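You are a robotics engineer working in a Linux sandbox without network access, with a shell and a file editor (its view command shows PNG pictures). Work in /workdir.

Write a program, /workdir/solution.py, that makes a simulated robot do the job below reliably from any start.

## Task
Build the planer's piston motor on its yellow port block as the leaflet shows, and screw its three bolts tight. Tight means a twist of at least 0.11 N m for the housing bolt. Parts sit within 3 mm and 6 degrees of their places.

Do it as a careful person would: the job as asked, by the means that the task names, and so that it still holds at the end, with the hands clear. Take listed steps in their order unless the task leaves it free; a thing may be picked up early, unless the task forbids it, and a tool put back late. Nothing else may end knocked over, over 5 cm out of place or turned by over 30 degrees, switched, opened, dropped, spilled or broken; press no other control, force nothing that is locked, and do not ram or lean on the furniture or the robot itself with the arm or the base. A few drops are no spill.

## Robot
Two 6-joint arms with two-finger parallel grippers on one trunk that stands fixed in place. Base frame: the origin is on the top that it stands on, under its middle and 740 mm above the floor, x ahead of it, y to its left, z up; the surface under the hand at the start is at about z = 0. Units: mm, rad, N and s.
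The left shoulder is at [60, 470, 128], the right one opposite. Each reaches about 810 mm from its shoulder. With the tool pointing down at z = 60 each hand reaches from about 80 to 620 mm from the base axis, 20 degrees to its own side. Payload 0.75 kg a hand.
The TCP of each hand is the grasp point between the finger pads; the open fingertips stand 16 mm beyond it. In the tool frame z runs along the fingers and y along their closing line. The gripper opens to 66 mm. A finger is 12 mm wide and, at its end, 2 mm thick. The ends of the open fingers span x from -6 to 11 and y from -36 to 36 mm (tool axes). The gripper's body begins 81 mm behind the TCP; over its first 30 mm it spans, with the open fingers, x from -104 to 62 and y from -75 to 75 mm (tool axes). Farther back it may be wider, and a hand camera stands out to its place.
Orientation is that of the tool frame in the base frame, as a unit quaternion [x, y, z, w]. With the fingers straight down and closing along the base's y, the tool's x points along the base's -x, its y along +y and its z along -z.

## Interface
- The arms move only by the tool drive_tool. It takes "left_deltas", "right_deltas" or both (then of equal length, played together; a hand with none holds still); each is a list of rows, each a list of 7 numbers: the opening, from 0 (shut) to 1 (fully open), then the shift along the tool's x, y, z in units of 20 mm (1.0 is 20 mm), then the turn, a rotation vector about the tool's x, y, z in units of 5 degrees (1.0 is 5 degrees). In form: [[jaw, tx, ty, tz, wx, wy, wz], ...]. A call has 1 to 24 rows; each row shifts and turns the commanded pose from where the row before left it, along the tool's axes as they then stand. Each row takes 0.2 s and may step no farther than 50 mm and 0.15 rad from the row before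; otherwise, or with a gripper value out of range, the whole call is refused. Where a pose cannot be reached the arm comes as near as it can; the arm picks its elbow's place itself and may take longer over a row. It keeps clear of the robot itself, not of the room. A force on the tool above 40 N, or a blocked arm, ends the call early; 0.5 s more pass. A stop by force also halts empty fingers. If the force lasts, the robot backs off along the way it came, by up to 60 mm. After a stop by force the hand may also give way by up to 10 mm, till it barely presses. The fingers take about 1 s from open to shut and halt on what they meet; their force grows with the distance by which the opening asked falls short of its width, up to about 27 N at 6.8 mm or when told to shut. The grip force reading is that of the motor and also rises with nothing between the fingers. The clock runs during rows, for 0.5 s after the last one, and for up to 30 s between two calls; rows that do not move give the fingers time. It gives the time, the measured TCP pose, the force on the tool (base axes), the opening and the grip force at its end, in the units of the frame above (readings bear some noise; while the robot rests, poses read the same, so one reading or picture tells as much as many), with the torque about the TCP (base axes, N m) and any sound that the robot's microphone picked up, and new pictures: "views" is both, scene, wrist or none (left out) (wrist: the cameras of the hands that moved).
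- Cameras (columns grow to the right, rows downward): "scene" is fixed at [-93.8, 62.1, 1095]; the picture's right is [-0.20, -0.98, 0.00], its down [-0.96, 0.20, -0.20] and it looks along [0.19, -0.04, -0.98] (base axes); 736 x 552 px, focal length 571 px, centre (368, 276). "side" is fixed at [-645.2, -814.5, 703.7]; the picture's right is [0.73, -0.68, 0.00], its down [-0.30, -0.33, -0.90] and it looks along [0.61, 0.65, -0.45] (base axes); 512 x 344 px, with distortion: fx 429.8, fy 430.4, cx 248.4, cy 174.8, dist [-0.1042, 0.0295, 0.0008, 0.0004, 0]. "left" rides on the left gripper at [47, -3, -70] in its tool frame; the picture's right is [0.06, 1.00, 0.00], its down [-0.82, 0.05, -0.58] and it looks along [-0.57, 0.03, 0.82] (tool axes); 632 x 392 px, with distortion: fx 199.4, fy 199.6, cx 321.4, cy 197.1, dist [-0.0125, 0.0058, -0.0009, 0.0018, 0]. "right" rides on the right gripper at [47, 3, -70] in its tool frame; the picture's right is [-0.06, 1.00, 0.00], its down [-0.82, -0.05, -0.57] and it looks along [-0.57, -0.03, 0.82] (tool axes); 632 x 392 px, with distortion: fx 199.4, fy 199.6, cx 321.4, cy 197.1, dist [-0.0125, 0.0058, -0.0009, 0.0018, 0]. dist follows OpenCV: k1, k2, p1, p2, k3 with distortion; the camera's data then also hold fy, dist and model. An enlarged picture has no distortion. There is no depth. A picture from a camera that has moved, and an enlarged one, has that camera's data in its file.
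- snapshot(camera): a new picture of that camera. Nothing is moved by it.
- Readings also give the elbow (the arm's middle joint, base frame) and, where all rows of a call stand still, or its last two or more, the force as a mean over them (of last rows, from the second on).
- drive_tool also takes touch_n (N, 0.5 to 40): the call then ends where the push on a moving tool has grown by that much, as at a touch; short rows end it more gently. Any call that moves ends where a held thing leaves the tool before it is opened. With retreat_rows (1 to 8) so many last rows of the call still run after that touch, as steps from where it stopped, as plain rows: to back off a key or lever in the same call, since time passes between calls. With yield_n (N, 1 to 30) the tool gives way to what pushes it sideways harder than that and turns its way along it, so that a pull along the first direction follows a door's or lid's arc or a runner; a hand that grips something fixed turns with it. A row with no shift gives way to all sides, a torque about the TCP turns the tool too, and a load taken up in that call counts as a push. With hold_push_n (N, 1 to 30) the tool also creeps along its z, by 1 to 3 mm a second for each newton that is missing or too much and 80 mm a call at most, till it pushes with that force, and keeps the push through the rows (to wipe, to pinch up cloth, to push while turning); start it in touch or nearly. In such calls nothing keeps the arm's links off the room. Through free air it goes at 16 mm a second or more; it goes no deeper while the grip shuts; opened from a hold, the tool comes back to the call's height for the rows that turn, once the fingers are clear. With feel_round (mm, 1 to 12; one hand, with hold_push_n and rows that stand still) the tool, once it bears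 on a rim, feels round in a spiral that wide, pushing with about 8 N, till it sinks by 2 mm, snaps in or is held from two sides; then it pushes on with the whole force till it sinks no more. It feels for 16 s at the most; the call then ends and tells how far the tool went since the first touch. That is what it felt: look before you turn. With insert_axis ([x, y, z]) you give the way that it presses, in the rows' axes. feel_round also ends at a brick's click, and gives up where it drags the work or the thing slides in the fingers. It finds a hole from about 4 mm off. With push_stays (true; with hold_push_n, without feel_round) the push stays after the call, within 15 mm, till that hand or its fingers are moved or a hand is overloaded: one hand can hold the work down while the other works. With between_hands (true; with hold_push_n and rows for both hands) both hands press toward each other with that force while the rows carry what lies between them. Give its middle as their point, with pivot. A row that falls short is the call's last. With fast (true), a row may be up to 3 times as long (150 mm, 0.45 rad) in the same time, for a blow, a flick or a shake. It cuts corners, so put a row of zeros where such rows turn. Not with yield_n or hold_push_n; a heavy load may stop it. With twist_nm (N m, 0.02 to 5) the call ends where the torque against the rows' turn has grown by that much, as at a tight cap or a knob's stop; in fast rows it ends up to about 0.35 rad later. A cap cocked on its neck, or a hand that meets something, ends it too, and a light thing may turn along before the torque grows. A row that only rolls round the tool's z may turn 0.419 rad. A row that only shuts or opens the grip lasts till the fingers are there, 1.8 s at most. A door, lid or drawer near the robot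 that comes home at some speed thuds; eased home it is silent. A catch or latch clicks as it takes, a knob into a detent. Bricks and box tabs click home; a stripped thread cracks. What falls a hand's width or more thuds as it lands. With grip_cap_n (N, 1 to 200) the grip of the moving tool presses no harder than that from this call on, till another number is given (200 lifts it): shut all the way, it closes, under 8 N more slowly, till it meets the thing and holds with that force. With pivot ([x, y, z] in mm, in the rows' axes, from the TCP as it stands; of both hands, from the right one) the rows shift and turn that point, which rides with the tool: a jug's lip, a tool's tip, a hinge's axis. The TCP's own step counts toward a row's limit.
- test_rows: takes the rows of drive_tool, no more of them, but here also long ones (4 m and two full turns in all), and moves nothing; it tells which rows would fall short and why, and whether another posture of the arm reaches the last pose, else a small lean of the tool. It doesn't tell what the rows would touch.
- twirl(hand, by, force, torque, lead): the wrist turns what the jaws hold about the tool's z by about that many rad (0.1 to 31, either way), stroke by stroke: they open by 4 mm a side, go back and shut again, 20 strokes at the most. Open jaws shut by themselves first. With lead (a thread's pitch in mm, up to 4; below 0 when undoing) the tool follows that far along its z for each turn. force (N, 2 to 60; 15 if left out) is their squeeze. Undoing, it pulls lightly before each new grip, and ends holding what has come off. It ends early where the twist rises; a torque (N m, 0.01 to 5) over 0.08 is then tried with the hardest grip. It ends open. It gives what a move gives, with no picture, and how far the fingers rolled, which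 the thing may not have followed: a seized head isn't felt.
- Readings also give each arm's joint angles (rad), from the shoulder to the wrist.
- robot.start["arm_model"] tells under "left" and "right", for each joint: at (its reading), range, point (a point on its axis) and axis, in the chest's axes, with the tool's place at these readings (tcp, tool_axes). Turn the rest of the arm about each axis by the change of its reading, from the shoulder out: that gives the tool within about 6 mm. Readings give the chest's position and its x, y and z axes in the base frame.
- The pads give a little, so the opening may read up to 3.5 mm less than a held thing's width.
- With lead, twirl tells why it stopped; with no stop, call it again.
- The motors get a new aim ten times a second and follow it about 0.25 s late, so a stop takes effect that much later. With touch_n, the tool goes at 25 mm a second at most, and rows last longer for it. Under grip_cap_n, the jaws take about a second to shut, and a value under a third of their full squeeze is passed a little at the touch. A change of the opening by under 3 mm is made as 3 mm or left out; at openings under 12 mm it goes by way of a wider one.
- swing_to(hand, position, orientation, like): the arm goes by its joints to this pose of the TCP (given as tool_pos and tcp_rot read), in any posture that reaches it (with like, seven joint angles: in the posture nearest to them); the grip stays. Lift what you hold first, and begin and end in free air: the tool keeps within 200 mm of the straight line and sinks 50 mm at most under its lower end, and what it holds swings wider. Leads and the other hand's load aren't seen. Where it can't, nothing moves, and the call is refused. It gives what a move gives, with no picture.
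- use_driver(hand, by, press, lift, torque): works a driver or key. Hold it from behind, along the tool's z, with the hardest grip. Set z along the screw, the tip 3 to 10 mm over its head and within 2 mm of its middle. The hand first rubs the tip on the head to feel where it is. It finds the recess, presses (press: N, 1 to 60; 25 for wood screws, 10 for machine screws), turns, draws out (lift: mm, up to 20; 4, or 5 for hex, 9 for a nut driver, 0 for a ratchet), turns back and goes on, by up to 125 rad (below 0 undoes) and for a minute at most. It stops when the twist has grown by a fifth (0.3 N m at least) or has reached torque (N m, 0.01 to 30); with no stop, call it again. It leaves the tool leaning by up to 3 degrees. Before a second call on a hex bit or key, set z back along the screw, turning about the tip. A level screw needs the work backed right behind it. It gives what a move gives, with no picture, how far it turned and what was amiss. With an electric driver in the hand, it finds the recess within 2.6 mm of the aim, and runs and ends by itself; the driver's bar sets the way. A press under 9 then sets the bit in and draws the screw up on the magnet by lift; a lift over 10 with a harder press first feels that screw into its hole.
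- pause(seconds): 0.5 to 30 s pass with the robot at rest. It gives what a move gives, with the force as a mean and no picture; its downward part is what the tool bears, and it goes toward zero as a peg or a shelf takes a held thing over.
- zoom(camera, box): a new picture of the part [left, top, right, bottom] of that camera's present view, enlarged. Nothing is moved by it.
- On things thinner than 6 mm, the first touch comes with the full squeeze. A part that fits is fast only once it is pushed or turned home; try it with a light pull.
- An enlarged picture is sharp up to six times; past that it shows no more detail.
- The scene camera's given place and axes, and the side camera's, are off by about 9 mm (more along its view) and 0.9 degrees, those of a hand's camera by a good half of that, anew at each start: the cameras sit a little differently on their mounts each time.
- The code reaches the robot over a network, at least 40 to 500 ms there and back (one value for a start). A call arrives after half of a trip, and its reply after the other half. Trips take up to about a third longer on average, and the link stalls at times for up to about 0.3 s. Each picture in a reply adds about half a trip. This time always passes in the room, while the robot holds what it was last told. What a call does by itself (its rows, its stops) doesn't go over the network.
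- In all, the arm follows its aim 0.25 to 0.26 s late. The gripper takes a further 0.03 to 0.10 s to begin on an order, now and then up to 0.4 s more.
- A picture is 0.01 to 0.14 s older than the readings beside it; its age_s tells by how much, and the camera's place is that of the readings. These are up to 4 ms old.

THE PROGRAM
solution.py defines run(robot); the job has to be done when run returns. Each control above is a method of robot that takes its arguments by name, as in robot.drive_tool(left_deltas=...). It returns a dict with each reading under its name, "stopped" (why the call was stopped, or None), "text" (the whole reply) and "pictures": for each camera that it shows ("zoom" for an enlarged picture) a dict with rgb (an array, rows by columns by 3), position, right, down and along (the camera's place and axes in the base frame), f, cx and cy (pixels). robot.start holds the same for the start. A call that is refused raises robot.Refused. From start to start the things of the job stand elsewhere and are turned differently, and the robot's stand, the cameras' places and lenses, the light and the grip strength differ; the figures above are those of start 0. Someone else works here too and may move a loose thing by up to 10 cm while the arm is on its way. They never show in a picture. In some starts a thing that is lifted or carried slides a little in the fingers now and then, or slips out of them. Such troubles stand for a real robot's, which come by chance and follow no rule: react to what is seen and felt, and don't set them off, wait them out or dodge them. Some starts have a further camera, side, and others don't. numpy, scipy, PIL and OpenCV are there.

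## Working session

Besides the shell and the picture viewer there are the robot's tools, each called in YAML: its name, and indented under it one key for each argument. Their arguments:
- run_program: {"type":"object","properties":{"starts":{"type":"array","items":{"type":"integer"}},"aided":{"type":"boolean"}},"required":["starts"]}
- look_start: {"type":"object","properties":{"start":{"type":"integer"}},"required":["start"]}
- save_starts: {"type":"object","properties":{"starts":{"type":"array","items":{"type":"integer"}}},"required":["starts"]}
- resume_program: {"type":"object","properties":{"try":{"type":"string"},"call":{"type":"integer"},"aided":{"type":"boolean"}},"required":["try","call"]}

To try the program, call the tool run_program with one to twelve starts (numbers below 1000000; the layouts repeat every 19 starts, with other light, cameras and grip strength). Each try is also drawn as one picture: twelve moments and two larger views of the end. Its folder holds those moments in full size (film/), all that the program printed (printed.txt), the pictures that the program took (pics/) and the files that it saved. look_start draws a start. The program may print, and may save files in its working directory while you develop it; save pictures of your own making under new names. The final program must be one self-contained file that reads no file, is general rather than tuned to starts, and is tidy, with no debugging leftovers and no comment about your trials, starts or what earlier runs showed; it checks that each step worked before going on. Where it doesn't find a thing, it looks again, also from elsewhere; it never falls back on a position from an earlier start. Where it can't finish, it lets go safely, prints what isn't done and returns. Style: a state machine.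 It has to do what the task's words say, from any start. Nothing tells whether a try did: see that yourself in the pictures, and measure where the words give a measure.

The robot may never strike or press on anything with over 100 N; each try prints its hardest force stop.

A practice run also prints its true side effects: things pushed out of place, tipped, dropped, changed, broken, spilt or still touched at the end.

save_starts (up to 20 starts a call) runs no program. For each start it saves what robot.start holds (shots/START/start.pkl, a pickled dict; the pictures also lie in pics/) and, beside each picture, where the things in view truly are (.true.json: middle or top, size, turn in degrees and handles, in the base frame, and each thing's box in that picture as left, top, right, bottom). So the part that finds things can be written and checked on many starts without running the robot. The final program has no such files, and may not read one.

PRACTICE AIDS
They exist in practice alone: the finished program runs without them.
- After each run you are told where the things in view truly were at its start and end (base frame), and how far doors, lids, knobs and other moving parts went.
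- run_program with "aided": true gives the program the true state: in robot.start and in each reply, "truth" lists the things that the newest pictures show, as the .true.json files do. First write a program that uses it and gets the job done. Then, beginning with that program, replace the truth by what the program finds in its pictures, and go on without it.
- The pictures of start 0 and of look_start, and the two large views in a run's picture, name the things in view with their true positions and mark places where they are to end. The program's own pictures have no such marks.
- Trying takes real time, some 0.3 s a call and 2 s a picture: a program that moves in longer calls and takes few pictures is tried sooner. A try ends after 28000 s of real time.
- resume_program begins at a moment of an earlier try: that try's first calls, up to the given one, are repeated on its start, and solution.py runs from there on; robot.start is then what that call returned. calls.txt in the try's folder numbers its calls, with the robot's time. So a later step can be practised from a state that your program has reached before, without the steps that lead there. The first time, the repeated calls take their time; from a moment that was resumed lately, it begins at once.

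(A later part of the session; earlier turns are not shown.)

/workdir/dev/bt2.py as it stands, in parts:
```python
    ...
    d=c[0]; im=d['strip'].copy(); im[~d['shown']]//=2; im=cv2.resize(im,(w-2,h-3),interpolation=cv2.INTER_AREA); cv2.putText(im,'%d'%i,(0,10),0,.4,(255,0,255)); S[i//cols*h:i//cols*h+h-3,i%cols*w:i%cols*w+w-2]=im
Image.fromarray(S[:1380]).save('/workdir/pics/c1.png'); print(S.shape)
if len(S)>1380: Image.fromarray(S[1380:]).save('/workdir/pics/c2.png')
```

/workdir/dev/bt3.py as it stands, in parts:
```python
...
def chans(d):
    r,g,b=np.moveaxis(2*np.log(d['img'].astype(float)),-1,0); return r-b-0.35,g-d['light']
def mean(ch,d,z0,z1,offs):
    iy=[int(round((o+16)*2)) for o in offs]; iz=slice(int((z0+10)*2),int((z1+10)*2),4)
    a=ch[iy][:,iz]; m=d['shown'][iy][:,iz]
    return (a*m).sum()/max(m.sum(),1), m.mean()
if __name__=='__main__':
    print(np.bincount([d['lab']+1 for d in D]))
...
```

```bash
cd /workdir/dev; cat > bt4.py <<'E'
from bt3 import *
from scipy.optimize import minimize
D=[d for d in D if d['lab']!=3]
for d in D: d['ch']=chans(d)
L=np.array([d['lab'] for d in D]); sup=np.array([d['sup'] for d in D]); cnt=np.minimum(1,np.array([d['count'] for d in D])/120); cl=np.array([d['c'] for d in D])
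wt=np.array([1/np.sqrt((cl==c).sum()) for c in cl])
def feats(fn,segs):
    R=[]
    for d in D:
        ch=fn(*d['ch']); r=[]
        for z0,z1,on,off in segs:
            o,m=mean(ch,d,z0,z1,[on,.6*on,-on,-.6*on]); a,ma=mean(ch,d,z0,z1,[-off,-off-2]); b,mb=mean(ch,d,z0,z1,[off,off+2])
            r+=[o*m-(a*ma+b*mb)/2]
        R.append(r)
    return np.array(R)
def report(name,X):
    X=np.c_[sup,X]; k=L>=0; y=np.where(L==1,1,-1)
    def loss(p): return (wt*np.logaddexp(0,-y*(X@p[1:]+p[0])))[k].sum()+0.002*p[1:]@p[1:]
    r=minimize(loss,np.zeros(X.shape[1]+1)); p=r.x; s=X@p[1:]+p[0]
    print('%-28s loss %.1f'%(name,r.fun),'w/sup',p/p[1],'missed',(s[L==1]<0).sum(),'false',(s[L==0]>0).sum(),'rev',(s[L==2]>0).sum(),'unl',(s[L==-1]>0).sum()); return s
S0=[(21,86,2,6.5),(92,99,6,10)]; S1=[(3,86,2.5,6.5),(92,99,6,10)]
if __name__=='__main__':
    wc=lambda w,l: np.clip(w,-.3,.55); lc=lambda w,l: np.clip(l,-.8,.1)
    report('old light',feats(lc,S0)); report('both',np.c_[feats(lc,S0),feats(wc,S0)])
    for w0,dw in ((-.15,.15),(-.2,.1),(-.1,.3)):
      for l0,dl in ((-.1,.3),(0,.4),(-.2,.2),(0,.7),(0.1,.3)):
        fn=lambda w,l: np.clip((w0-w)/dw,0,1)*np.clip((l0-l)/dl,0,1)
        report('black %s'%((w0,dw,l0,dl),),feats(fn,S1))
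    for c,sd in ((-.44,.15),(-.44,.2),(-.46,.25)):
      for l0,dl in ((-.1,.3),(0,.4),(0,.7)):
        fn=lambda w,l: np.exp(-((w-c)/sd)**2)*np.clip((l0-l)/dl,0,1)
        report('gauss %s'%((c,sd,l0,dl),),feats(fn,S1))
E
python3 bt4.py
```

```text
old light                    loss 80.3 w/sup [-1.25  1.   -0.74 -2.07] missed 46 false 1 rev 67 unl 16
both                         loss 59.7 w/sup [-1.15  1.   -0.57 -0.96  0.06 -2.68] missed 33 false 0 rev 46 unl 8
black (-0.15, 0.15, -0.1, 0.3) loss 44.7 w/sup [-1.27  1.    0.52  1.14] missed 25 false 0 rev 46 unl 4
black (-0.15, 0.15, 0, 0.4)  loss 43.1 w/sup [-1.23  1.    0.47  1.12] missed 25 false 0 rev 39 unl 3
black (-0.15, 0.15, -0.2, 0.2) loss 48.0 w/sup [-1.31  1.    0.59  1.17] missed 27 false 0 rev 47 unl 4
black (-0.15, 0.15, 0, 0.7)  loss 42.0 w/sup [-1.3   1.    0.62  1.43] missed 22 false 0 rev 40 unl 3
black (-0.15, 0.15, 0.1, 0.3) loss 46.4 w/sup [-1.18  1.    0.41  1.06] missed 28 false 0 rev 28 unl 4
black (-0.2, 0.1, -0.1, 0.3) loss 43.2 w/sup [-1.33  1.    0.61  1.21] missed 26 false 0 rev 42 unl 6
black (-0.2, 0.1, 0, 0.4)    loss 41.5 w/sup [-1.29  1.    0.56  1.19] missed 23 false 0 rev 36 unl 6
black (-0.2, 0.1, -0.2, 0.2) loss 46.5 w/sup [-1.36  1.    0.68  1.25] missed 26 false 0 rev 42 unl 5
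black (-0.2, 0.1, 0, 0.7)    loss 40.0 w/sup [-1.36  1.    0.72  1.54] missed 22 false 0 rev 37 unl 5
black (-0.2, 0.1, 0.1, 0.3)  loss 43.9 w/sup [-1.22  1.    0.47  1.1 ] missed 25 false 0 rev 29 unl 5
black (-0.1, 0.3, -0.1, 0.3) loss 43.8 w/sup [-1.28  1.    0.57  1.24] missed 27 false 0 rev 43 unl 4
black (-0.1, 0.3, 0, 0.4)    loss 42.0 w/sup [-1.25  1.    0.52  1.23] missed 26 false 0 rev 36 unl 4
black (-0.1, 0.3, -0.2, 0.2) loss 47.4 w/sup [-1.32  1.    0.65  1.27] missed 24 false 0 rev 45 unl 4
black (-0.1, 0.3, 0, 0.7)    loss 40.5 w/sup [-1.32  1.    0.68  1.55] missed 18 false 0 rev 36 unl 3
black (-0.1, 0.3, 0.1, 0.3)  loss 44.6 w/sup [-1.18  1.    0.44  1.14] missed 26 false 0 rev 27 unl 3
gauss (-0.44, 0.15, -0.1, 0.3) loss 53.4 w/sup [-1.27  1.    0.67  1.89] missed 31 false 0 rev 48 unl 4
gauss (-0.44, 0.15, 0, 0.4)  loss 53.0 w/sup [-1.25  1.    0.64  1.86] missed 31 false 0 rev 45 unl 6
gauss (-0.44, 0.15, 0, 0.7)  loss 51.1 w/sup [-1.31  1.    0.79  2.34] missed 30 false 0 rev 47 unl 3
gauss (-0.44, 0.2, -0.1, 0.3) loss 51.2 w/sup [-1.23  1.    0.54  1.54] missed 31 false 0 rev 48 unl 3
gauss (-0.44, 0.2, 0, 0.4)   loss 50.7 w/sup [-1.21  1.    0.5   1.53] missed 34 false 0 rev 46 unl 3
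gauss (-0.44, 0.2, 0, 0.7)   loss 49.3 w/sup [-1.27  1.    0.65  1.91] missed 29 false 0 rev 50 unl 3
gauss (-0.46, 0.25, -0.1, 0.3) loss 48.9 w/sup [-1.23  1.    0.51  1.39] missed 29 false 0 rev 48 unl 3
gauss (-0.46, 0.25, 0, 0.4)  loss 47.7 w/sup [-1.2   1.    0.47  1.38] missed 29 false 0 rev 48 unl 3
gauss (-0.46, 0.25, 0, 0.7)  loss 46.5 w/sup [-1.27  1.    0.63  1.71] missed 21 false 0 rev 48 unl 3
```

```bash
cd /workdir/dev; cat > bt5.py <<'E'
from bt4 import *
fn=lambda w,l: np.clip((-.1-w)/.3,0,1)*np.clip(-l/.7,0,1)
for S in ([(2,10,2.5,6),(14,86,2.5,6.5),(91,99,6,10)],[(2,10,2.5,5.5),(14,86,2.5,6.5),(90,99,6.5,10)],[(3,12,2.5,5.5),(14,86,2.5,6),(91,98,7,9.5)]):
    X=feats(fn,S); s=report(str(S),X)
    for l in (1,2,0,-1): print(l,np.percentile(X[L==l],[2,10,50,90,98],axis=0).T.round(2).tolist())
X=feats(fn,[(2,10,2.5,5.5),(14,86,2.5,6.5),(90,99,6.5,10)])
for w,o in (((.3,.3,.6),.45),((.2,.4,.5),.4),((.15,.5,.5),.4),((.15,.5,.5),.35)):
    m=(sup+np.minimum(X@w-o,1.5*sup))*cnt; print(w,o)
    for l in (1,2,0,-1): print('  ',l,np.percentile(m[L==l],[0,2,5,10,25,50,75,90,98,100]),'>.33: %d  >.25: %d of %d'%((m[L==l]>.33).sum(),(m[L==l]>.25).sum(),(L==l).sum()))
old=(sup+np.array([d['tint'] for d in D]))*cnt
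for l in (1,2,0,-1): print('old',l,np.percentile(old[L==l],[0,2,5,10,25,50,75,90,98,100]),'>.33: %d  >.25: %d'%((old[L==l]>.33).sum(),(old[L==l]>.25).sum()))
m=(sup+np.minimum(X@(.15,.5,.5)-.35,1.5*sup))*cnt
idx=[i for i in np.argsort(m) if L[i]==1][:40]+[i for i in np.argsort(-m) if L[i]==0][:16]+[i for i in np.argsort(-m) if L[i]==-1][:32]+[i for i in np.argsort(-m) if L[i]==2][:16]
cols=8; w,h=160,46; S=np.zeros(((len(idx)+cols-1)//cols*h,cols*w,3),'u1')
for i,j in enumerate(idx):
    d=D[j]; im=d['strip'].copy(); im[~d['shown']]//=2; im=cv2.resize(im,(w-2,h-3),interpolation=cv2.INTER_AREA); cv2.putText(im,'%d %.2f'%(d['c'],m[j]),(0,10),0,.4,(255,0,255)); S[i//cols*h:i//cols*h+h-3,i%cols*w:i%cols*w+w-2]=im
Image.fromarray(S).save('/workdir/pics/c1.png')
E
python3 bt5.py
```

```text
[(2, 10, 2.5, 6), (14, 86, 2.5, 6.5), (91, 99, 6, 10)] loss 42.2 w/sup [-1.43  1.    0.24  0.58  1.68] missed 20 false 0 rev 43 unl 3
1 [[0.0, 0.03, 0.72, 0.93, 0.97], [0.06, 0.45, 0.69, 0.87, 0.95], [0.0, 0.0, 0.61, 0.84, 0.96]]
2 [[-0.0, 0.1, 0.52, 0.71, 0.86], [-0.1, 0.08, 0.49, 0.75, 0.9], [-0.01, 0.0, 0.16, 0.41, 0.45]]
0 [[-0.43, -0.16, 0.0, 0.04, 0.19], [-0.43, -0.31, -0.0, 0.02, 0.54], [-0.23, -0.02, 0.0, 0.03, 0.06]]
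-1 [[-0.35, -0.05, 0.0, 0.31, 0.61], [-0.26, -0.05, 0.0, 0.61, 0.76], [-0.23, -0.03, 0.0, 0.11, 0.29]]
[(2, 10, 2.5, 5.5), (14, 86, 2.5, 6.5), (90, 99, 6.5, 10)] loss 36.2 w/sup [-1.54  1.    0.2   0.8   2.11] missed 16 false 0 rev 43 unl 0
1 [[0.0, 0.02, 0.72, 0.93, 0.97], [0.06, 0.45, 0.69, 0.87, 0.95], [0.0, 0.0, 0.57, 0.79, 0.89]]
2 [[-0.01, 0.07, 0.48, 0.69, 0.86], [-0.1, 0.08, 0.49, 0.75, 0.9], [-0.01, 0.0, 0.1, 0.35, 0.39]]
0 [[-0.4, -0.17, -0.0, 0.04, 0.19], [-0.43, -0.31, -0.0, 0.02, 0.54], [-0.19, -0.02, 0.0, 0.03, 0.06]]
-1 [[-0.36, -0.06, 0.0, 0.28, 0.6], [-0.26, -0.05, 0.0, 0.61, 0.76], [-0.2, -0.02, 0.0, 0.09, 0.19]]
[(3, 12, 2.5, 5.5), (14, 86, 2.5, 6), (91, 98, 7, 9.5)] loss 38.9 w/sup [-1.52  1.    0.18  0.8   2.18] missed 21 false 0 rev 38 unl 1
1 [[0.0, 0.18, 0.73, 0.93, 0.97], [0.05, 0.45, 0.69, 0.87, 0.94], [0.0, 0.0, 0.51, 0.75, 0.86]]
2 [[-0.03, 0.09, 0.49, 0.75, 0.87], [-0.12, 0.08, 0.48, 0.74, 0.9], [-0.01, 0.0, 0.08, 0.33, 0.39]]
0 [[-0.42, -0.2, -0.0, 0.04, 0.21], [-0.43, -0.32, -0.0, 0.02, 0.55], [-0.2, -0.01, 0.0, 0.03, 0.07]]
-1 [[-0.35, -0.05, 0.0, 0.3, 0.63], [-0.27, -0.05, 0.0, 0.6, 0.74], [-0.2, -0.02, 0.0, 0.08, 0.19]]
(0.3, 0.3, 0.6) 0.45
   1 [0.06 0.31 0.43 0.53 0.68 0.85 1.   1.11 1.21 1.28] >.33: 299  >.25: 304 of 307
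   2 [-0.15  0.03  0.09  0.14  0.29  0.43  0.56  0.67  0.74  0.81] >.33: 123  >.25: 157 of 197
   0 [-0.35 -0.27 -0.24 -0.19 -0.09 -0.    0.11  0.22  0.34  0.51] >.33: 8  >.25: 30 of 369
   -1 [-0.48 -0.31 -0.25 -0.17 -0.14 -0.08  0.05  0.23  0.32  0.45] >.33: 8  >.25: 37 of 495
(0.2, 0.4, 0.5) 0.4
   1 [0.15 0.36 0.46 0.52 0.68 0.85 1.   1.08 1.18 1.24] >.33: 302  >.25: 306 of 307
   2 [-0.1   0.05  0.11  0.2   0.34  0.47  0.59  0.69  0.74  0.86] >.33: 154  >.25: 170 of 197
   0 [-0.32 -0.23 -0.2  -0.14 -0.05  0.05  0.16  0.27  0.38  0.55] >.33: 18  >.25: 49 of 369
   -1 [-0.39 -0.26 -0.2  -0.12 -0.09 -0.03  0.1   0.28  0.38  0.49] >.33: 34  >.25: 69 of 495
(0.15, 0.5, 0.5) 0.4
   1 [0.2  0.39 0.48 0.57 0.71 0.89 1.04 1.12 1.23 1.29] >.33: 303  >.25: 306 of 307
   2 [-0.1   0.04  0.1   0.21  0.39  0.49  0.62  0.7   0.75  0.89] >.33: 160  >.25: 172 of 197
   0 [-0.36 -0.26 -0.23 -0.16 -0.05  0.05  0.16  0.28  0.38  0.54] >.33: 18  >.25: 52 of 369
   -1 [-0.4  -0.29 -0.2  -0.12 -0.09 -0.03  0.11  0.32  0.44  0.54] >.33: 48  >.25: 88 of 495
(0.15, 0.5, 0.5) 0.35
   1 [0.25 0.44 0.53 0.62 0.76 0.94 1.09 1.17 1.28 1.34] >.33: 305  >.25: 307 of 307
   2 [-0.05  0.09  0.15  0.26  0.44  0.54  0.67  0.75  0.8   0.94] >.33: 168  >.25: 179 of 197
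   0 [-0.31 -0.21 -0.18 -0.11 -0.    0.1   0.21  0.33  0.42  0.59] >.33: 38  >.25: 73 of 369
   -1 [-0.35 -0.24 -0.15 -0.07 -0.04  0.02  0.16  0.37  0.49  0.59] >.33: 76  >.25: 98 of 495
old 1 [0.06 0.11 0.17 0.23 0.33 0.52 0.69 0.79 0.87 0.94] >.33: 229  >.25: 264
old 2 [-0.07 -0.04  0.01  0.08  0.15  0.27  0.37  0.46  0.56  0.62] >.33: 66  >.25: 107
old 0 [-0.41 -0.24 -0.19 -0.13 -0.07  0.01  0.1   0.22  0.34  0.42] >.33: 10  >.25: 20
old -1 [-0.36 -0.23 -0.19 -0.17 -0.12 -0.05  0.04  0.14  0.28  0.48] >.33: 6  >.25: 15
```

View /workdir/pics/c1.png

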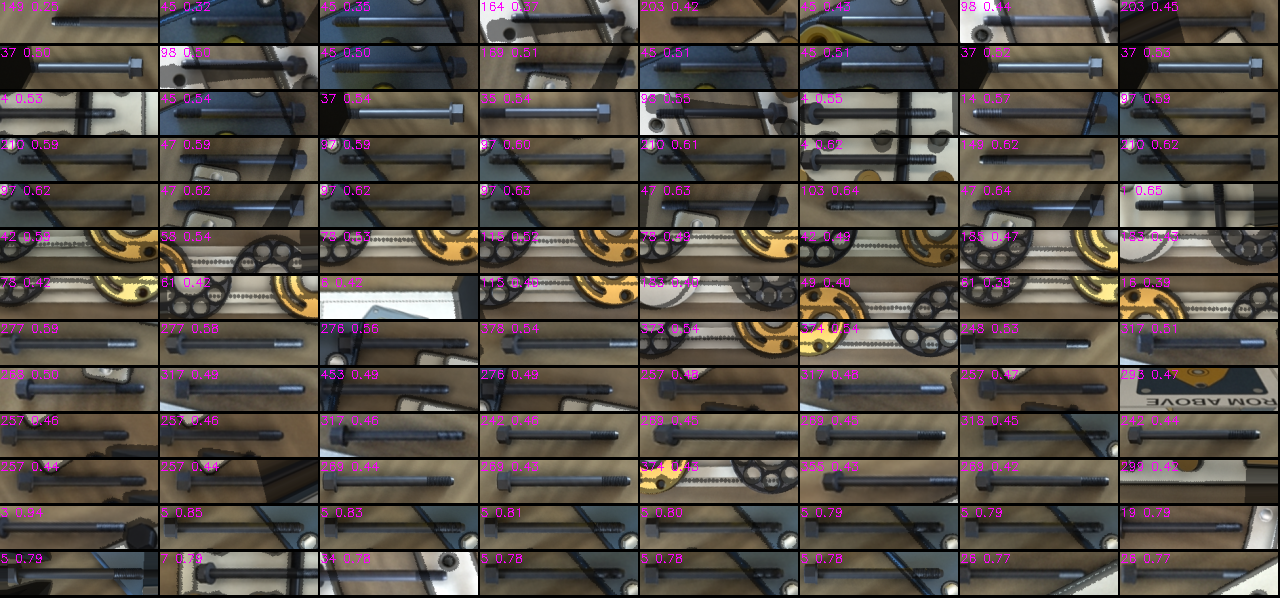

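```bash
cd /workdir/dev; cat > bt6.py <<'E'
from bt4 import *
fn=lambda w,l: np.clip((-.1-w)/.3,0,1)*np.clip(-l/.7,0,1)
X=feats(fn,[(2,10,2.5,5.5),(14,86,2.5,6.5),(90,99,6.5,10)])
count=np.array([d['count'] for d in D]); mer=np.array([d['mer'] for d in D])
pairs=[]
for i,d in enumerate(D):
    if L[i]==1 and d['n']>2:
        js=[j for j,e in enumerate(D) if e['run']==d['run'] and e['call']==d['call'] and e['axis']@d['axis']<-.9 and np.linalg.norm((e['mid']-d['mid'])[:2])<30]
        if js: pairs.append((i,js))
print(len(pairs))
def ev(name,m):
    g=np.array([m[i]-m[js].max() for i,js in pairs])
    print('%-40s'%name,'wrong',(g<0).sum(),'gap',np.percentile(g,[0,5,10,50]),'| true>.33 %d/%d'%((m[L==1]>.33).sum(),(L==1).sum()),'false>.33',(m[L==0]>.33).sum(),'>.25',(m[L==0]>.25).sum(),'rev>.33',(m[L==2]>.33).sum(),'unl',(m[L==-1]>.33).sum(),'blue',m[cl==45])
ev('old',(mer+np.array([d['tint'] for d in D]))*cnt)
for w,o in (((.3,.3,.6),.45),((.2,.3,.8),.45),((.3,.2,1),.45),((.3,.3,1),.45)):
    t=np.minimum(X@w-o,1.5*sup)
    ev('%s'%((w,o),),(mer+t)*cnt)
    ev('%s 400'%((w,o),),(mer+t)*np.minimum(1,count/400))
    ev('%s cap'%((w,o),),(np.minimum(mer,.55)+t+.05)*cnt)
    ev('%s sqrt'%((w,o),),(mer*np.sqrt(np.minimum(1,count/550))+t+.1)*cnt)
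E
python3 bt6.py
```

```text
76
old                                      wrong 27 gap [-0.68 -0.19 -0.16  0.08] | true>.33 212/307 false>.33 10 >.25 17 rev>.33 59 unl 4 blue [0.25 0.26 0.11 0.11 0.11 0.11 0.06]
((0.3, 0.3, 0.6), 0.45)                  wrong 18 gap [-0.66 -0.22 -0.15  0.29] | true>.33 298/307 false>.33 8 >.25 25 rev>.33 117 unl 4 blue [0.48 0.36 0.31 0.51 0.54 0.53 0.28]
((0.3, 0.3, 0.6), 0.45) 400              wrong 8 gap [-0.66 -0.06 -0.    0.31] | true>.33 297/307 false>.33 0 >.25 1 rev>.33 104 unl 2 blue [0.48 0.29 0.31 0.51 0.46 0.53 0.28]
((0.3, 0.3, 0.6), 0.45) cap              wrong 13 gap [-0.53 -0.13 -0.08  0.3 ] | true>.33 303/307 false>.33 0 >.25 0 rev>.33 139 unl 13 blue [0.53 0.41 0.36 0.56 0.59 0.58 0.33]
((0.3, 0.3, 0.6), 0.45) sqrt             wrong 8 gap [-0.64 -0.05 -0.01  0.32] | true>.33 302/307 false>.33 0 >.25 1 rev>.33 144 unl 31 blue [0.54 0.34 0.4  0.6  0.56 0.61 0.36]
((0.2, 0.3, 0.8), 0.45)                  wrong 11 gap [-0.84 -0.17 -0.11  0.37] | true>.33 301/307 false>.33 8 >.25 27 rev>.33 110 unl 6 blue [0.53 0.43 0.34 0.63 0.64 0.63 0.43]
((0.2, 0.3, 0.8), 0.45) 400              wrong 4 gap [-0.84  0.02  0.06  0.42] | true>.33 299/307 false>.33 0 >.25 1 rev>.33 97 unl 4 blue [0.53 0.34 0.34 0.63 0.55 0.63 0.43]
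((0.2, 0.3, 0.8), 0.45) cap              wrong 9 gap [-0.71 -0.08 -0.04  0.39] | true>.33 303/307 false>.33 0 >.25 0 rev>.33 128 unl 9 blue [0.58 0.48 0.39 0.68 0.69 0.68 0.48]
((0.2, 0.3, 0.8), 0.45) sqrt             wrong 4 gap [-0.81  0.01  0.07  0.41] | true>.33 302/307 false>.33 0 >.25 1 rev>.33 139 unl 21 blue [0.58 0.4  0.44 0.72 0.66 0.71 0.51]
((0.3, 0.2, 1), 0.45)                    wrong 10 gap [-0.95 -0.18 -0.1   0.46] | true>.33 301/307 false>.33 9 >.25 28 rev>.33 111 unl 4 blue [0.67 0.54 0.44 0.83 0.87 0.81 0.59]
((0.3, 0.2, 1), 0.45) 400                wrong 4 gap [-0.95 -0.01  0.11  0.52] | true>.33 301/307 false>.33 0 >.25 1 rev>.33 97 unl 2 blue [0.67 0.42 0.44 0.83 0.74 0.81 0.59]
((0.3, 0.2, 1), 0.45) cap                wrong 9 gap [-0.82 -0.1  -0.03  0.48] | true>.33 302/307 false>.33 0 >.25 1 rev>.33 127 unl 7 blue [0.72 0.59 0.49 0.88 0.92 0.86 0.64]
((0.3, 0.2, 1), 0.45) sqrt               wrong 6 gap [-0.93 -0.03  0.07  0.5 ] | true>.33 302/307 false>.33 0 >.25 1 rev>.33 139 unl 18 blue [0.73 0.51 0.54 0.92 0.88 0.9  0.67]
((0.3, 0.3, 1), 0.45)                    wrong 10 gap [-0.96 -0.19 -0.09  0.46] | true>.33 303/307 false>.33 9 >.25 28 rev>.33 135 unl 12 blue [0.67 0.53 0.44 0.83 0.85 0.82 0.59]
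((0.3, 0.3, 1), 0.45) 400                wrong 4 gap [-0.96 -0.    0.12  0.52] | true>.33 302/307 false>.33 0 >.25 1 rev>.33 126 unl 10 blue [0.67 0.42 0.44 0.83 0.73 0.82 0.59]
((0.3, 0.3, 1), 0.45) cap                wrong 9 gap [-0.83 -0.1  -0.03  0.48] | true>.33 303/307 false>.33 0 >.25 1 rev>.33 149 unl 25 blue [0.72 0.58 0.49 0.88 0.9  0.87 0.64]
((0.3, 0.3, 1), 0.45) sqrt               wrong 6 gap [-0.94 -0.02  0.07  0.5 ] | true>.33 303/307 false>.33 0 >.25 1 rev>.33 151 unl 39 blue [0.72 0.51 0.54 0.92 0.87 0.9  0.67]
```

```bash
cd /workdir; cat src/40_arm.py src/30_estimate.py; cat dev/ed.py
```

```text
# ------------------------------------------------------------------------------------------ arms

JOINTS = [0, 1, 3, 4, 5, 6]
STIFFNESS = np.array([100, 240, 220, 30, 40, 10]) * 1000.0


class Chain:
    """The kinematics of an arm's six joints in the base frame. `rolling` is their turn for a roll of the tool."""

    def __init__(self, start, side):
        model = start["arm_model"][side]
        chest = pose(start["chest position"], np.array(start["chest axes"]).T)
        axes = np.array(model["axis"])[JOINTS] @ chest[:3, :3].T
        self.axes = axes / np.linalg.norm(axes, axis=1, keepdims=True)
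        self.points = apply(chest, np.array(model["point"])[JOINTS])
        self.zero = np.array(model["at"])[JOINTS]
        self.low, self.high = np.array(model["range"])[JOINTS].T
        self.tool = chest @ pose(model["tcp"], Rotation.from_matrix(np.array(model["tool_axes"]).T).as_matrix())
        self.rolling = np.eye(6)[5] * np.sign(self.axes[5] @ self.tool[:3, 2])

    def forward(self, joints):
        """The tool's pose and its twist for a unit turn of each joint."""
        T, axes, points = np.eye(4), [], []
        for axis, point, angle in zip(self.axes, self.points, joints - self.zero):
            axes.append(T[:3, :3] @ axis)
            points.append(apply(T, point))
            R = rot(axis * angle)
            T = T @ pose(point - R @ point, R)
        T = T @ self.tool
        return T, np.c_[np.cross(axes, T[:3, 3] - points), axes].T

    def inverse(self, target, joints):
        for _ in range(60):
            T, J = self.forward(joints)
            step = np.linalg.solve(J, twist_between(T, target))
            if np.abs(step).max() < 1e-6 and joints[2] > 0.15:
                return np.r_[joints[:5], wrap(joints[5])]
            joints = joints + step * min(1.0, 0.2 / np.abs(step).max())
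        raise Trouble("a pose is out of reach")


class Friction:
    """A joint rests anywhere within `play` of its aim plus `sag`. Both grow with the arm's reach.

    Each joint has four terms: sag, play and their growth. They are learnt while the arm moves.
    """

    TERMS = np.array([[0, 20, 5, 0, 1, 0], [2.5, 17.5, 7.5, 2.5, 3, 3], [0, 5.5, 0, 0, 0, 0], [0, 3.1, 0, 0, 0, 0]]).T / 1000
    SPREADS = np.array([[2, 7, 4, 2, 3, 2], [1, 4, 2, 1, 1, 1], [0.5, 2, 1, 0.5, 0.5, 0.5], [0, 1, 0.5, 0, 0, 0]]).T / 1000
    DRIFT = np.array([0.4, 1, 0.8, 0.5, 0.7, 0.4]) / 1000
    NOISE = np.array([1.5, 3, 4, 2.5, 3.5, 2.5]) / 1000

    def __init__(self):
        self.terms, self.P = self.TERMS.copy(), np.array([np.diag(row ** 2) for row in self.SPREADS])

    def band(self, reach):
        """The joints' sag and play."""
        sag, play = (self.terms[:, :2] + self.terms[:, 2:] * (reach - 400) / 100).T
        return sag, np.maximum(play, 0.001)

    def learn(self, reach, heading, miss):
        for joint in np.flatnonzero(heading):
            self.P[joint, 0, 0] += self.DRIFT[joint] ** 2 + (0.15 * miss[joint]) ** 2
            self.P[joint, 1, 1] += (0.05 * miss[joint]) ** 2
            slope = np.kron([1, (reach - 400) / 100], [1, -heading[joint]])
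            shared = self.P[joint] @ slope
            gain = shared / (slope @ shared + self.NOISE[joint] ** 2)
            self.terms[joint] += gain * np.clip(miss[joint], -4 * self.NOISE[joint], 4 * self.NOISE[joint])
            self.P[joint] -= np.outer(gain, shared)
        self.terms = np.clip(self.terms, self.TERMS - 5 * self.SPREADS, self.TERMS + 5 * self.SPREADS)


class Arm:
    """An arm with its gripper and camera.

    `joints` are the joint readings, `offsets` what the true angles differ from them, and `aim`
    what the motors were last told. The arm is `adrift` while that aim is not known exactly.
    """

    def __init__(self, robot, side, estimate):
        self.robot, self.name, self.estimate = robot, side, estimate
        self.chain = Chain(robot.start, side)
        self.offsets = np.zeros(6)
        self.friction = Friction()
        self.joints = self.aim = np.array(robot.start[side + "_joint angles"])[JOINTS]
        self.adrift, self.jaw = True, 1.0
        self.load, self.grip, self.held_width = None, None, 0.0
        self.lens = View(robot.start["pictures"][side])
        self.mount = inv(self.chain.tool) @ self.lens.given
        estimate.reset(self, np.eye(6) * 0.035 ** 2)
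        self.take_reading(robot.start)

    def nudge(self, step):
        self.offsets = self.offsets + step

    def tool(self, joints=None):
        """Where the tool truly is, at the present readings or at the given ones."""
        return self.chain.forward((self.joints if joints is None else joints) + self.offsets)[0]

    def riding(self, T):
        """The pose of a frame that is fixed to the tool, and how it changes with the joints."""
        tool, J = self.chain.forward(self.joints + self.offsets)
        return tool @ T, carried(tool[:3, :3] @ T[:3, 3]) @ J

    def as_camera(self):
        return self.riding(self.mount)

    def take_reading(self, reply):
        """Merges the coarse joint readings with the finer reading of the tool's position."""
        coarse = np.array(reply[self.name + "_joint angles"])[JOINTS]
        T, J = self.chain.forward(coarse)
        gap = reply[self.name + "_tool_pos"] - T[:3, 3]
        joints = coarse + J[:3].T @ np.linalg.solve(J[:3] @ J[:3].T + np.eye(3) * 120.0 ** 2, gap)
        change = (np.square(joints - self.joints) * [1, 1, 1, 1, 1, 0.1]).sum()
        self.estimate.loosen(self, np.eye(6) * (0.0003 ** 2 + 0.008 ** 2 * change / (1 + 1.5 * change)))
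        self.joints, self.width = joints, reply[self.name + "_grip_width"]
        self.twist = reply[self.name + "_ft_torque"][2]

    def rows(self, aims, longest=1.0):
        """The rows that lead through a list of joint aims. Each is at most `longest` times the usual limit."""
        rows, here = [], self.chain.forward(self.aim)[0]
        for aim in aims:
            twist = twist_between(here, self.chain.forward(aim)[0])
            count = int(max(np.linalg.norm(twist[:3]) / 48, np.linalg.norm(twist[3:]) / 0.14) / longest) + 1
            for _ in range(count):
                step = twist.reshape(2, 3) @ here[:3, :3] / count
                rows.append([self.jaw, *(step[0] / 20).tolist(), *(step[1] / (5 * DEG)).tolist()])
                here = moved(here, twist / count)
        return rows

    def drive(self, aims):
        """Plays a list of joint aims. Raises Trouble where the robot stops the move."""
        stop = self.play(self.rows(aims), aims[-1])
        if stop:
            raise Trouble(stop)

    def play(self, rows, aim, **options):
        """Sends rows that end at `aim`. Tells why the robot stopped them, if it did."""
        for first in range(0, len(rows), 24):
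            reply = self.robot.drive_tool(**{self.name + "_deltas": rows[first:first + 24]}, **options)
            self.take_reading(reply)
            if reply["stopped"]:
                self.aim, self.adrift = self.joints, True
                return reply["stopped"]
        self.aim, sag = aim, self.band(self.joints)[0]
        if np.linalg.norm(self.tool(aim + sag)[:3, 3] - self.tool()[:3, 3]) > 28:
            self.aim, self.adrift = self.joints - sag, True
            return "the arm fell short"
        return None

    def roll(self, angle, pace, **options):
        """Turns the tool about its z, `pace` rad a row. Tells why the robot stopped it, if it did."""
        count = int(abs(angle) / pace) + 1
        rows = [[self.jaw, 0, 0, 0, 0, 0, angle / count / (5 * DEG)]] * count
        return self.play(rows, self.aim + angle * self.chain.rolling, **options)

    def bob(self, height):
        """Goes quickly up and down again, twice."""
        up = self.chain.forward(self.aim)[0][2, :3] * height / 20
        rows = [[self.jaw, *(share * up).tolist(), 0, 0, 0] for share in (0.5, 0.5, -1, 1, -1, 0, 0)]
        stop = self.play(rows, self.aim, fast=True)
        self.adrift = True
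        if stop:
            raise Trouble(stop)

    def reach(self, joints):
        return np.linalg.norm(self.chain.forward(joints)[0][:2, 3] - self.chain.points[0, :2])

    def band(self, joints):
        """The joints' sag and play in a posture, with the load's weight."""
        sag, play = self.friction.band(self.reach(joints))
        give = -self.chain.forward(joints)[1][2] * (WEIGHTS.get(self.load.shape, 0) if self.load else 0) / STIFFNESS
        return sag + give, play + 0.3 * np.abs(give)

    def follow(self, path, free=True):
        """Leads the joints along a path of readings, then eases the aims so that nothing creeps on."""
        heading = np.sign(path[-1] - self.joints) * (np.abs(path[-1] - self.joints) > 2e-4)
        moving, aims, here = heading != 0, [], self.joints
        for joints in path:
            sag, play = self.band(joints)
            heading = np.where(moving & (np.abs(joints - here) > 2e-4), np.sign(joints - here), heading)
            if not aims:
                aims.append(np.where(moving, here - sag + 0.8 * heading * play, self.aim))
            aims.append(np.where(moving, joints - sag + heading * play, self.aim))
            here = joints
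        self.drive(aims + [aims[-1]] * 2 + [aims[-1] - heading * play])
        if free and not self.adrift:
            self.friction.learn(self.reach(here), heading, self.joints - here)
            self.adrift = np.linalg.norm(self.tool()[:3, 3] - self.tool(here)[:3, 3]) > 12

    def joints_for(self, target):
        return self.chain.inverse(target, self.joints + self.offsets) - self.offsets

    def strain(self, target):
        """How awkward the posture at a tool pose is. It is very great where the arm cannot take it."""
        try:
            joints = self.joints_for(target)
        except (Trouble, np.linalg.LinAlgError):
            return 1e6
        margins = np.r_[joints - self.chain.low, self.chain.high - joints, joints[2] - 0.2, joints[4] - 0.35]
        return 2 * (joints[3] ** 2 + joints[5] ** 2) + 1000 * (np.minimum(margins - 0.3, 0) ** 2).sum()

    def clears_body(self, target):
        """Whether the tool can come down to a pose without the arm meeting the robot's own body."""
        above = self.joints_for(raised(target, max(170 - target[2, 3], 5)))
        aims = [*np.linspace(self.aim, above, 7)[1:], self.joints_for(raised(target, -3))]
        return "robot's body" not in self.robot.test_rows(**{self.name + "_deltas": self.rows(aims, 20)})["text"]

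    def line(self, start, goal, pace):
        """A path of readings that takes the tool straight from `start` to `goal`, `pace` mm a row."""
        ends = [self.chain.forward(joints)[0][:3, 3] for joints in (start, goal)]
        count = int(max(np.linalg.norm(ends[1] - ends[0]) / pace, np.abs(goal - start).max() / 0.11)) + 1
        path = []
        for share in np.arange(1, count + 1) / count:
            joints = start + share * (goal - start)
            T = pose(ends[0] + share * (ends[1] - ends[0]), self.chain.forward(joints)[0][:3, :3])
            path.append(self.chain.inverse(T, joints))
        return path

    def move(self, *targets, pace=35.0, free=True):
        path = [self.joints]
        for target in targets:
            path += self.line(path[-1], self.chain.inverse(target, path[-1] + self.offsets) - self.offsets, pace)
        self.follow(path[1:], free)

    def lower(self, target, pace, stage):
        """Goes down in stages. Short ones keep the hand from pressing hard on what it may meet."""
        drop = abs(self.tool()[2, 3] - target[2, 3])
        for height in np.linspace(drop, 0, int(drop / stage) + 2)[1:]:
            self.move(raised(target, height), pace=pace)
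            if self.tool()[2, 3] > target[2, 3] + height + 9:
                raise Trouble("the hand is held up")

    def trim(self, target, point, slack):
        """Takes out a small error with as few joints as will do, since the large ones stick most.

        `slack` is what may remain: the shifts of `point` (in the tool frame), then the tool's turns.
        """
        tool, J = self.chain.forward(self.joints + self.offsets)
        scale = carried(tool[:3, :3] @ point) / np.array(slack)[:, None]
        error, J = scale @ twist_between(tool, target), scale @ J
        if np.abs(error).max() < 1:
            return True
        for joints in ([3, 4, 5], [0, 3, 4, 5], [2, 3, 4, 5], [1, 3, 4, 5], [0, 2, 3, 4, 5], list(range(6))):
            step = np.zeros(6)
            step[joints] = np.linalg.lstsq(J[:, joints], error, rcond=None)[0]
            if np.abs(error - J @ step).max() < 0.7:
                break
        self.follow([self.joints + step * (np.abs(J * step).max(axis=0) > 0.3)])
        return False

    def steer(self, target, point, slack):
        if not any(self.trim(target, point, slack) for _ in range(7)):
            if np.linalg.norm(apply(target, point) - apply(self.tool(), point)) > 6:
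                raise Trouble("the hand does not get there")

    def push(self, force):
        """Presses with a force (base axes) on what the tool touches."""
        J = self.chain.forward(self.joints + self.offsets)[1]
        give = J[:3].T @ force / STIFFNESS
        sag, play = self.band(self.joints)
        self.drive([self.joints - sag + give + np.clip(give / 0.004, -1, 1) * play] * 3)

    def relax(self):
        self.drive([self.joints - self.band(self.joints)[0]])

    def settle(self):
        """Swings a little way up. Steps add up their errors; a swing leaves the robot's own aim known again."""
        joints = self.joints_for(raised(self.tool(), 8))
        aim = joints - self.band(joints)[0]
        T = self.chain.forward(aim)[0]
        try:
            reply = self.robot.swing_to(
                hand=self.name, position=T[:3, 3].tolist(), like=np.insert(aim, 2, 0).tolist(),
                orientation=Rotation.from_matrix(T[:3, :3]).as_quat().tolist())
        except self.robot.Refused:
            return
        self.take_reading(reply)
        self.aim, self.adrift = (self.joints, True) if reply["stopped"] else (aim, False)

    def holds(self):
        """Whether the fingers still have their load between them."""
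        return self.load is not None and abs(self.width - self.held_width) < 3

    def set_jaw(self, width):
        self.jaw = float(np.clip(width / OPENING, 0, 1))
        self.drive([self.aim])

    @contextlib.contextmanager
    def light_grip(self, force):
        """Eases the grip to a force for a while."""
        still = [[self.jaw, 0, 0, 0, 0, 0, 0]] * 3
        try:
            self.play(still, self.aim, grip_cap_n=force)
            yield
        finally:
            self.play(still, self.aim, grip_cap_n=200)

    def bearing(self, point):
        """The direction from the shoulder to a point: the heading at which the wrist is not rolled."""
        dx, dy = np.asarray(point)[:2] - self.chain.points[0, :2]
        return np.arctan2(dy, dx)


# ------------------------------------------------------------------------------------- estimate

class Thing:
    """A part or a fixture. It rests at `place`, maybe in a `rack`, or is carried by the arm `holder`."""

    def __init__(self, shape, rack=None):
        self.shape, self.rack, self.place, self.holder = shape, rack, None, None

    @property
    def pose(self):
        return self.holder.tool() @ self.holder.grip if self.holder else self.place

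    def nudge(self, twist):
        self.place = moved(self.place, twist)

    def source(self):
        """The member whose unknowns set the thing's pose, and how the pose changes with them."""
        if self.holder:
            return self.holder, self.holder.riding(self.holder.grip)[1]
        return self, np.eye(6)

    @property
    def middle(self):
        return apply(self.pose, self.shape.middle)

    def corners(self, margin=0.0):
        return self.shape.box(self.pose, margin)

    def clearances(self, points):
        """For each of its solids, how far the points lie beside it, and the height of its top."""
        T, shape = self.pose, self.shape
        if is_fallen(T):
            axis = apply(T, np.linspace(0 * UP, shape.height * UP, 20))
            gaps = np.linalg.norm(points[:, None, :2] - axis[:, :2], axis=2).min(axis=1)
            return [(gaps - shape.radius, axis[:, 2].max() + shape.radius)]
        return [(solid.gaps(apply(inv(T), points)), T[2, 3] + solid.top) for solid in shape.solids]


class SceneCamera:
    name = "scene"

    def __init__(self, robot, estimate):
        self.lens = View(robot.start["pictures"]["scene"])
        self.pose = self.lens.given
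        estimate.reset(self, spread(self.pose, [7, 7, 14, 0.012, 0.012, 0.012]))

    def nudge(self, twist):
        self.pose = moved(self.pose, twist)

    def as_camera(self):
        """The camera's pose, and how that changes with its six unknowns."""
        return self.pose, np.eye(6)


class Estimate:
    """A Kalman filter over six unknowns of each member: a pose, or an arm's joint offsets."""

    def __init__(self):
        self.members, self.P = [], np.zeros((0, 0))

    def span(self, member):
        if member not in self.members:
            self.members.append(member)
            self.P = np.pad(self.P, (0, 6))
        first = 6 * self.members.index(member)
        return slice(first, first + 6)

    def loosen(self, member, covariance):
        span = self.span(member)
        self.P[span, span] += covariance

    def reset(self, member, covariance):
        span = self.span(member)
        self.P[span], self.P[:, span] = 0, 0
        self.P[span, span] = covariance

    def sighting(self, eye, thing):
        """The pose in which a camera should see a thing, its covariance and its derivative."""
        camera, camera_jacobian = eye.as_camera()
        axes = np.kron(np.eye(2), camera[:3, :3].T)
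        H = np.zeros((6, len(self.P)))
        member, jacobian = thing.source()
        H[:, self.span(member)] = axes @ jacobian
        H[:, self.span(eye)] = -axes @ carried(thing.pose[:3, 3] - camera[:3, 3]) @ camera_jacobian
        T = inv(camera) @ thing.pose
        distance = np.linalg.norm(T[:3, 3])
        noise = np.diag(np.r_[[0.0007 * distance] * 3, [0.15 / thing.shape.radius] * 3] ** 2)
        noise[:3, :3] += 0.003 ** 2 * np.outer(T[:3, 3], T[:3, 3])
        return T, H @ self.P @ H.T + noise, H

    def update(self, eye, thing, fit):
        T, doubt, H = self.sighting(eye, thing)
        stiffness = np.linalg.inv(doubt)
        gain = self.P @ H.T @ stiffness
        self.P = self.P - gain @ (doubt - np.linalg.inv(stiffness + fit.information)) @ gain.T
        self.P = (self.P + self.P.T) / 2
        for member, step in zip(self.members, (gain @ twist_between(T, fit.T)).reshape(-1, 6)):
            member.nudge(step)
            self.loosen(member, np.diag((0.03 * step) ** 2))
def sub(path,a,b):
    s=open(path).read(); assert s.count(a)==1,(path,a,s.count(a)); open(path,'w').write(s.replace(a,b))
def between(path,a,b,new):
    s=open(path).read(); i=s.index(a); j=s.index(b,i); open(path,'w').write(s[:i]+new+s[j:])
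HD,SHP,P,V,FI,ES,A,S,H,F,J=['/workdir/src/%s.py'%n for n in '00_head 10_shapes 15_parts 20_vision 25_fingers 30_estimate 40_arm 50_sight 60_hands 70_fitting 80_job'.split()]
```

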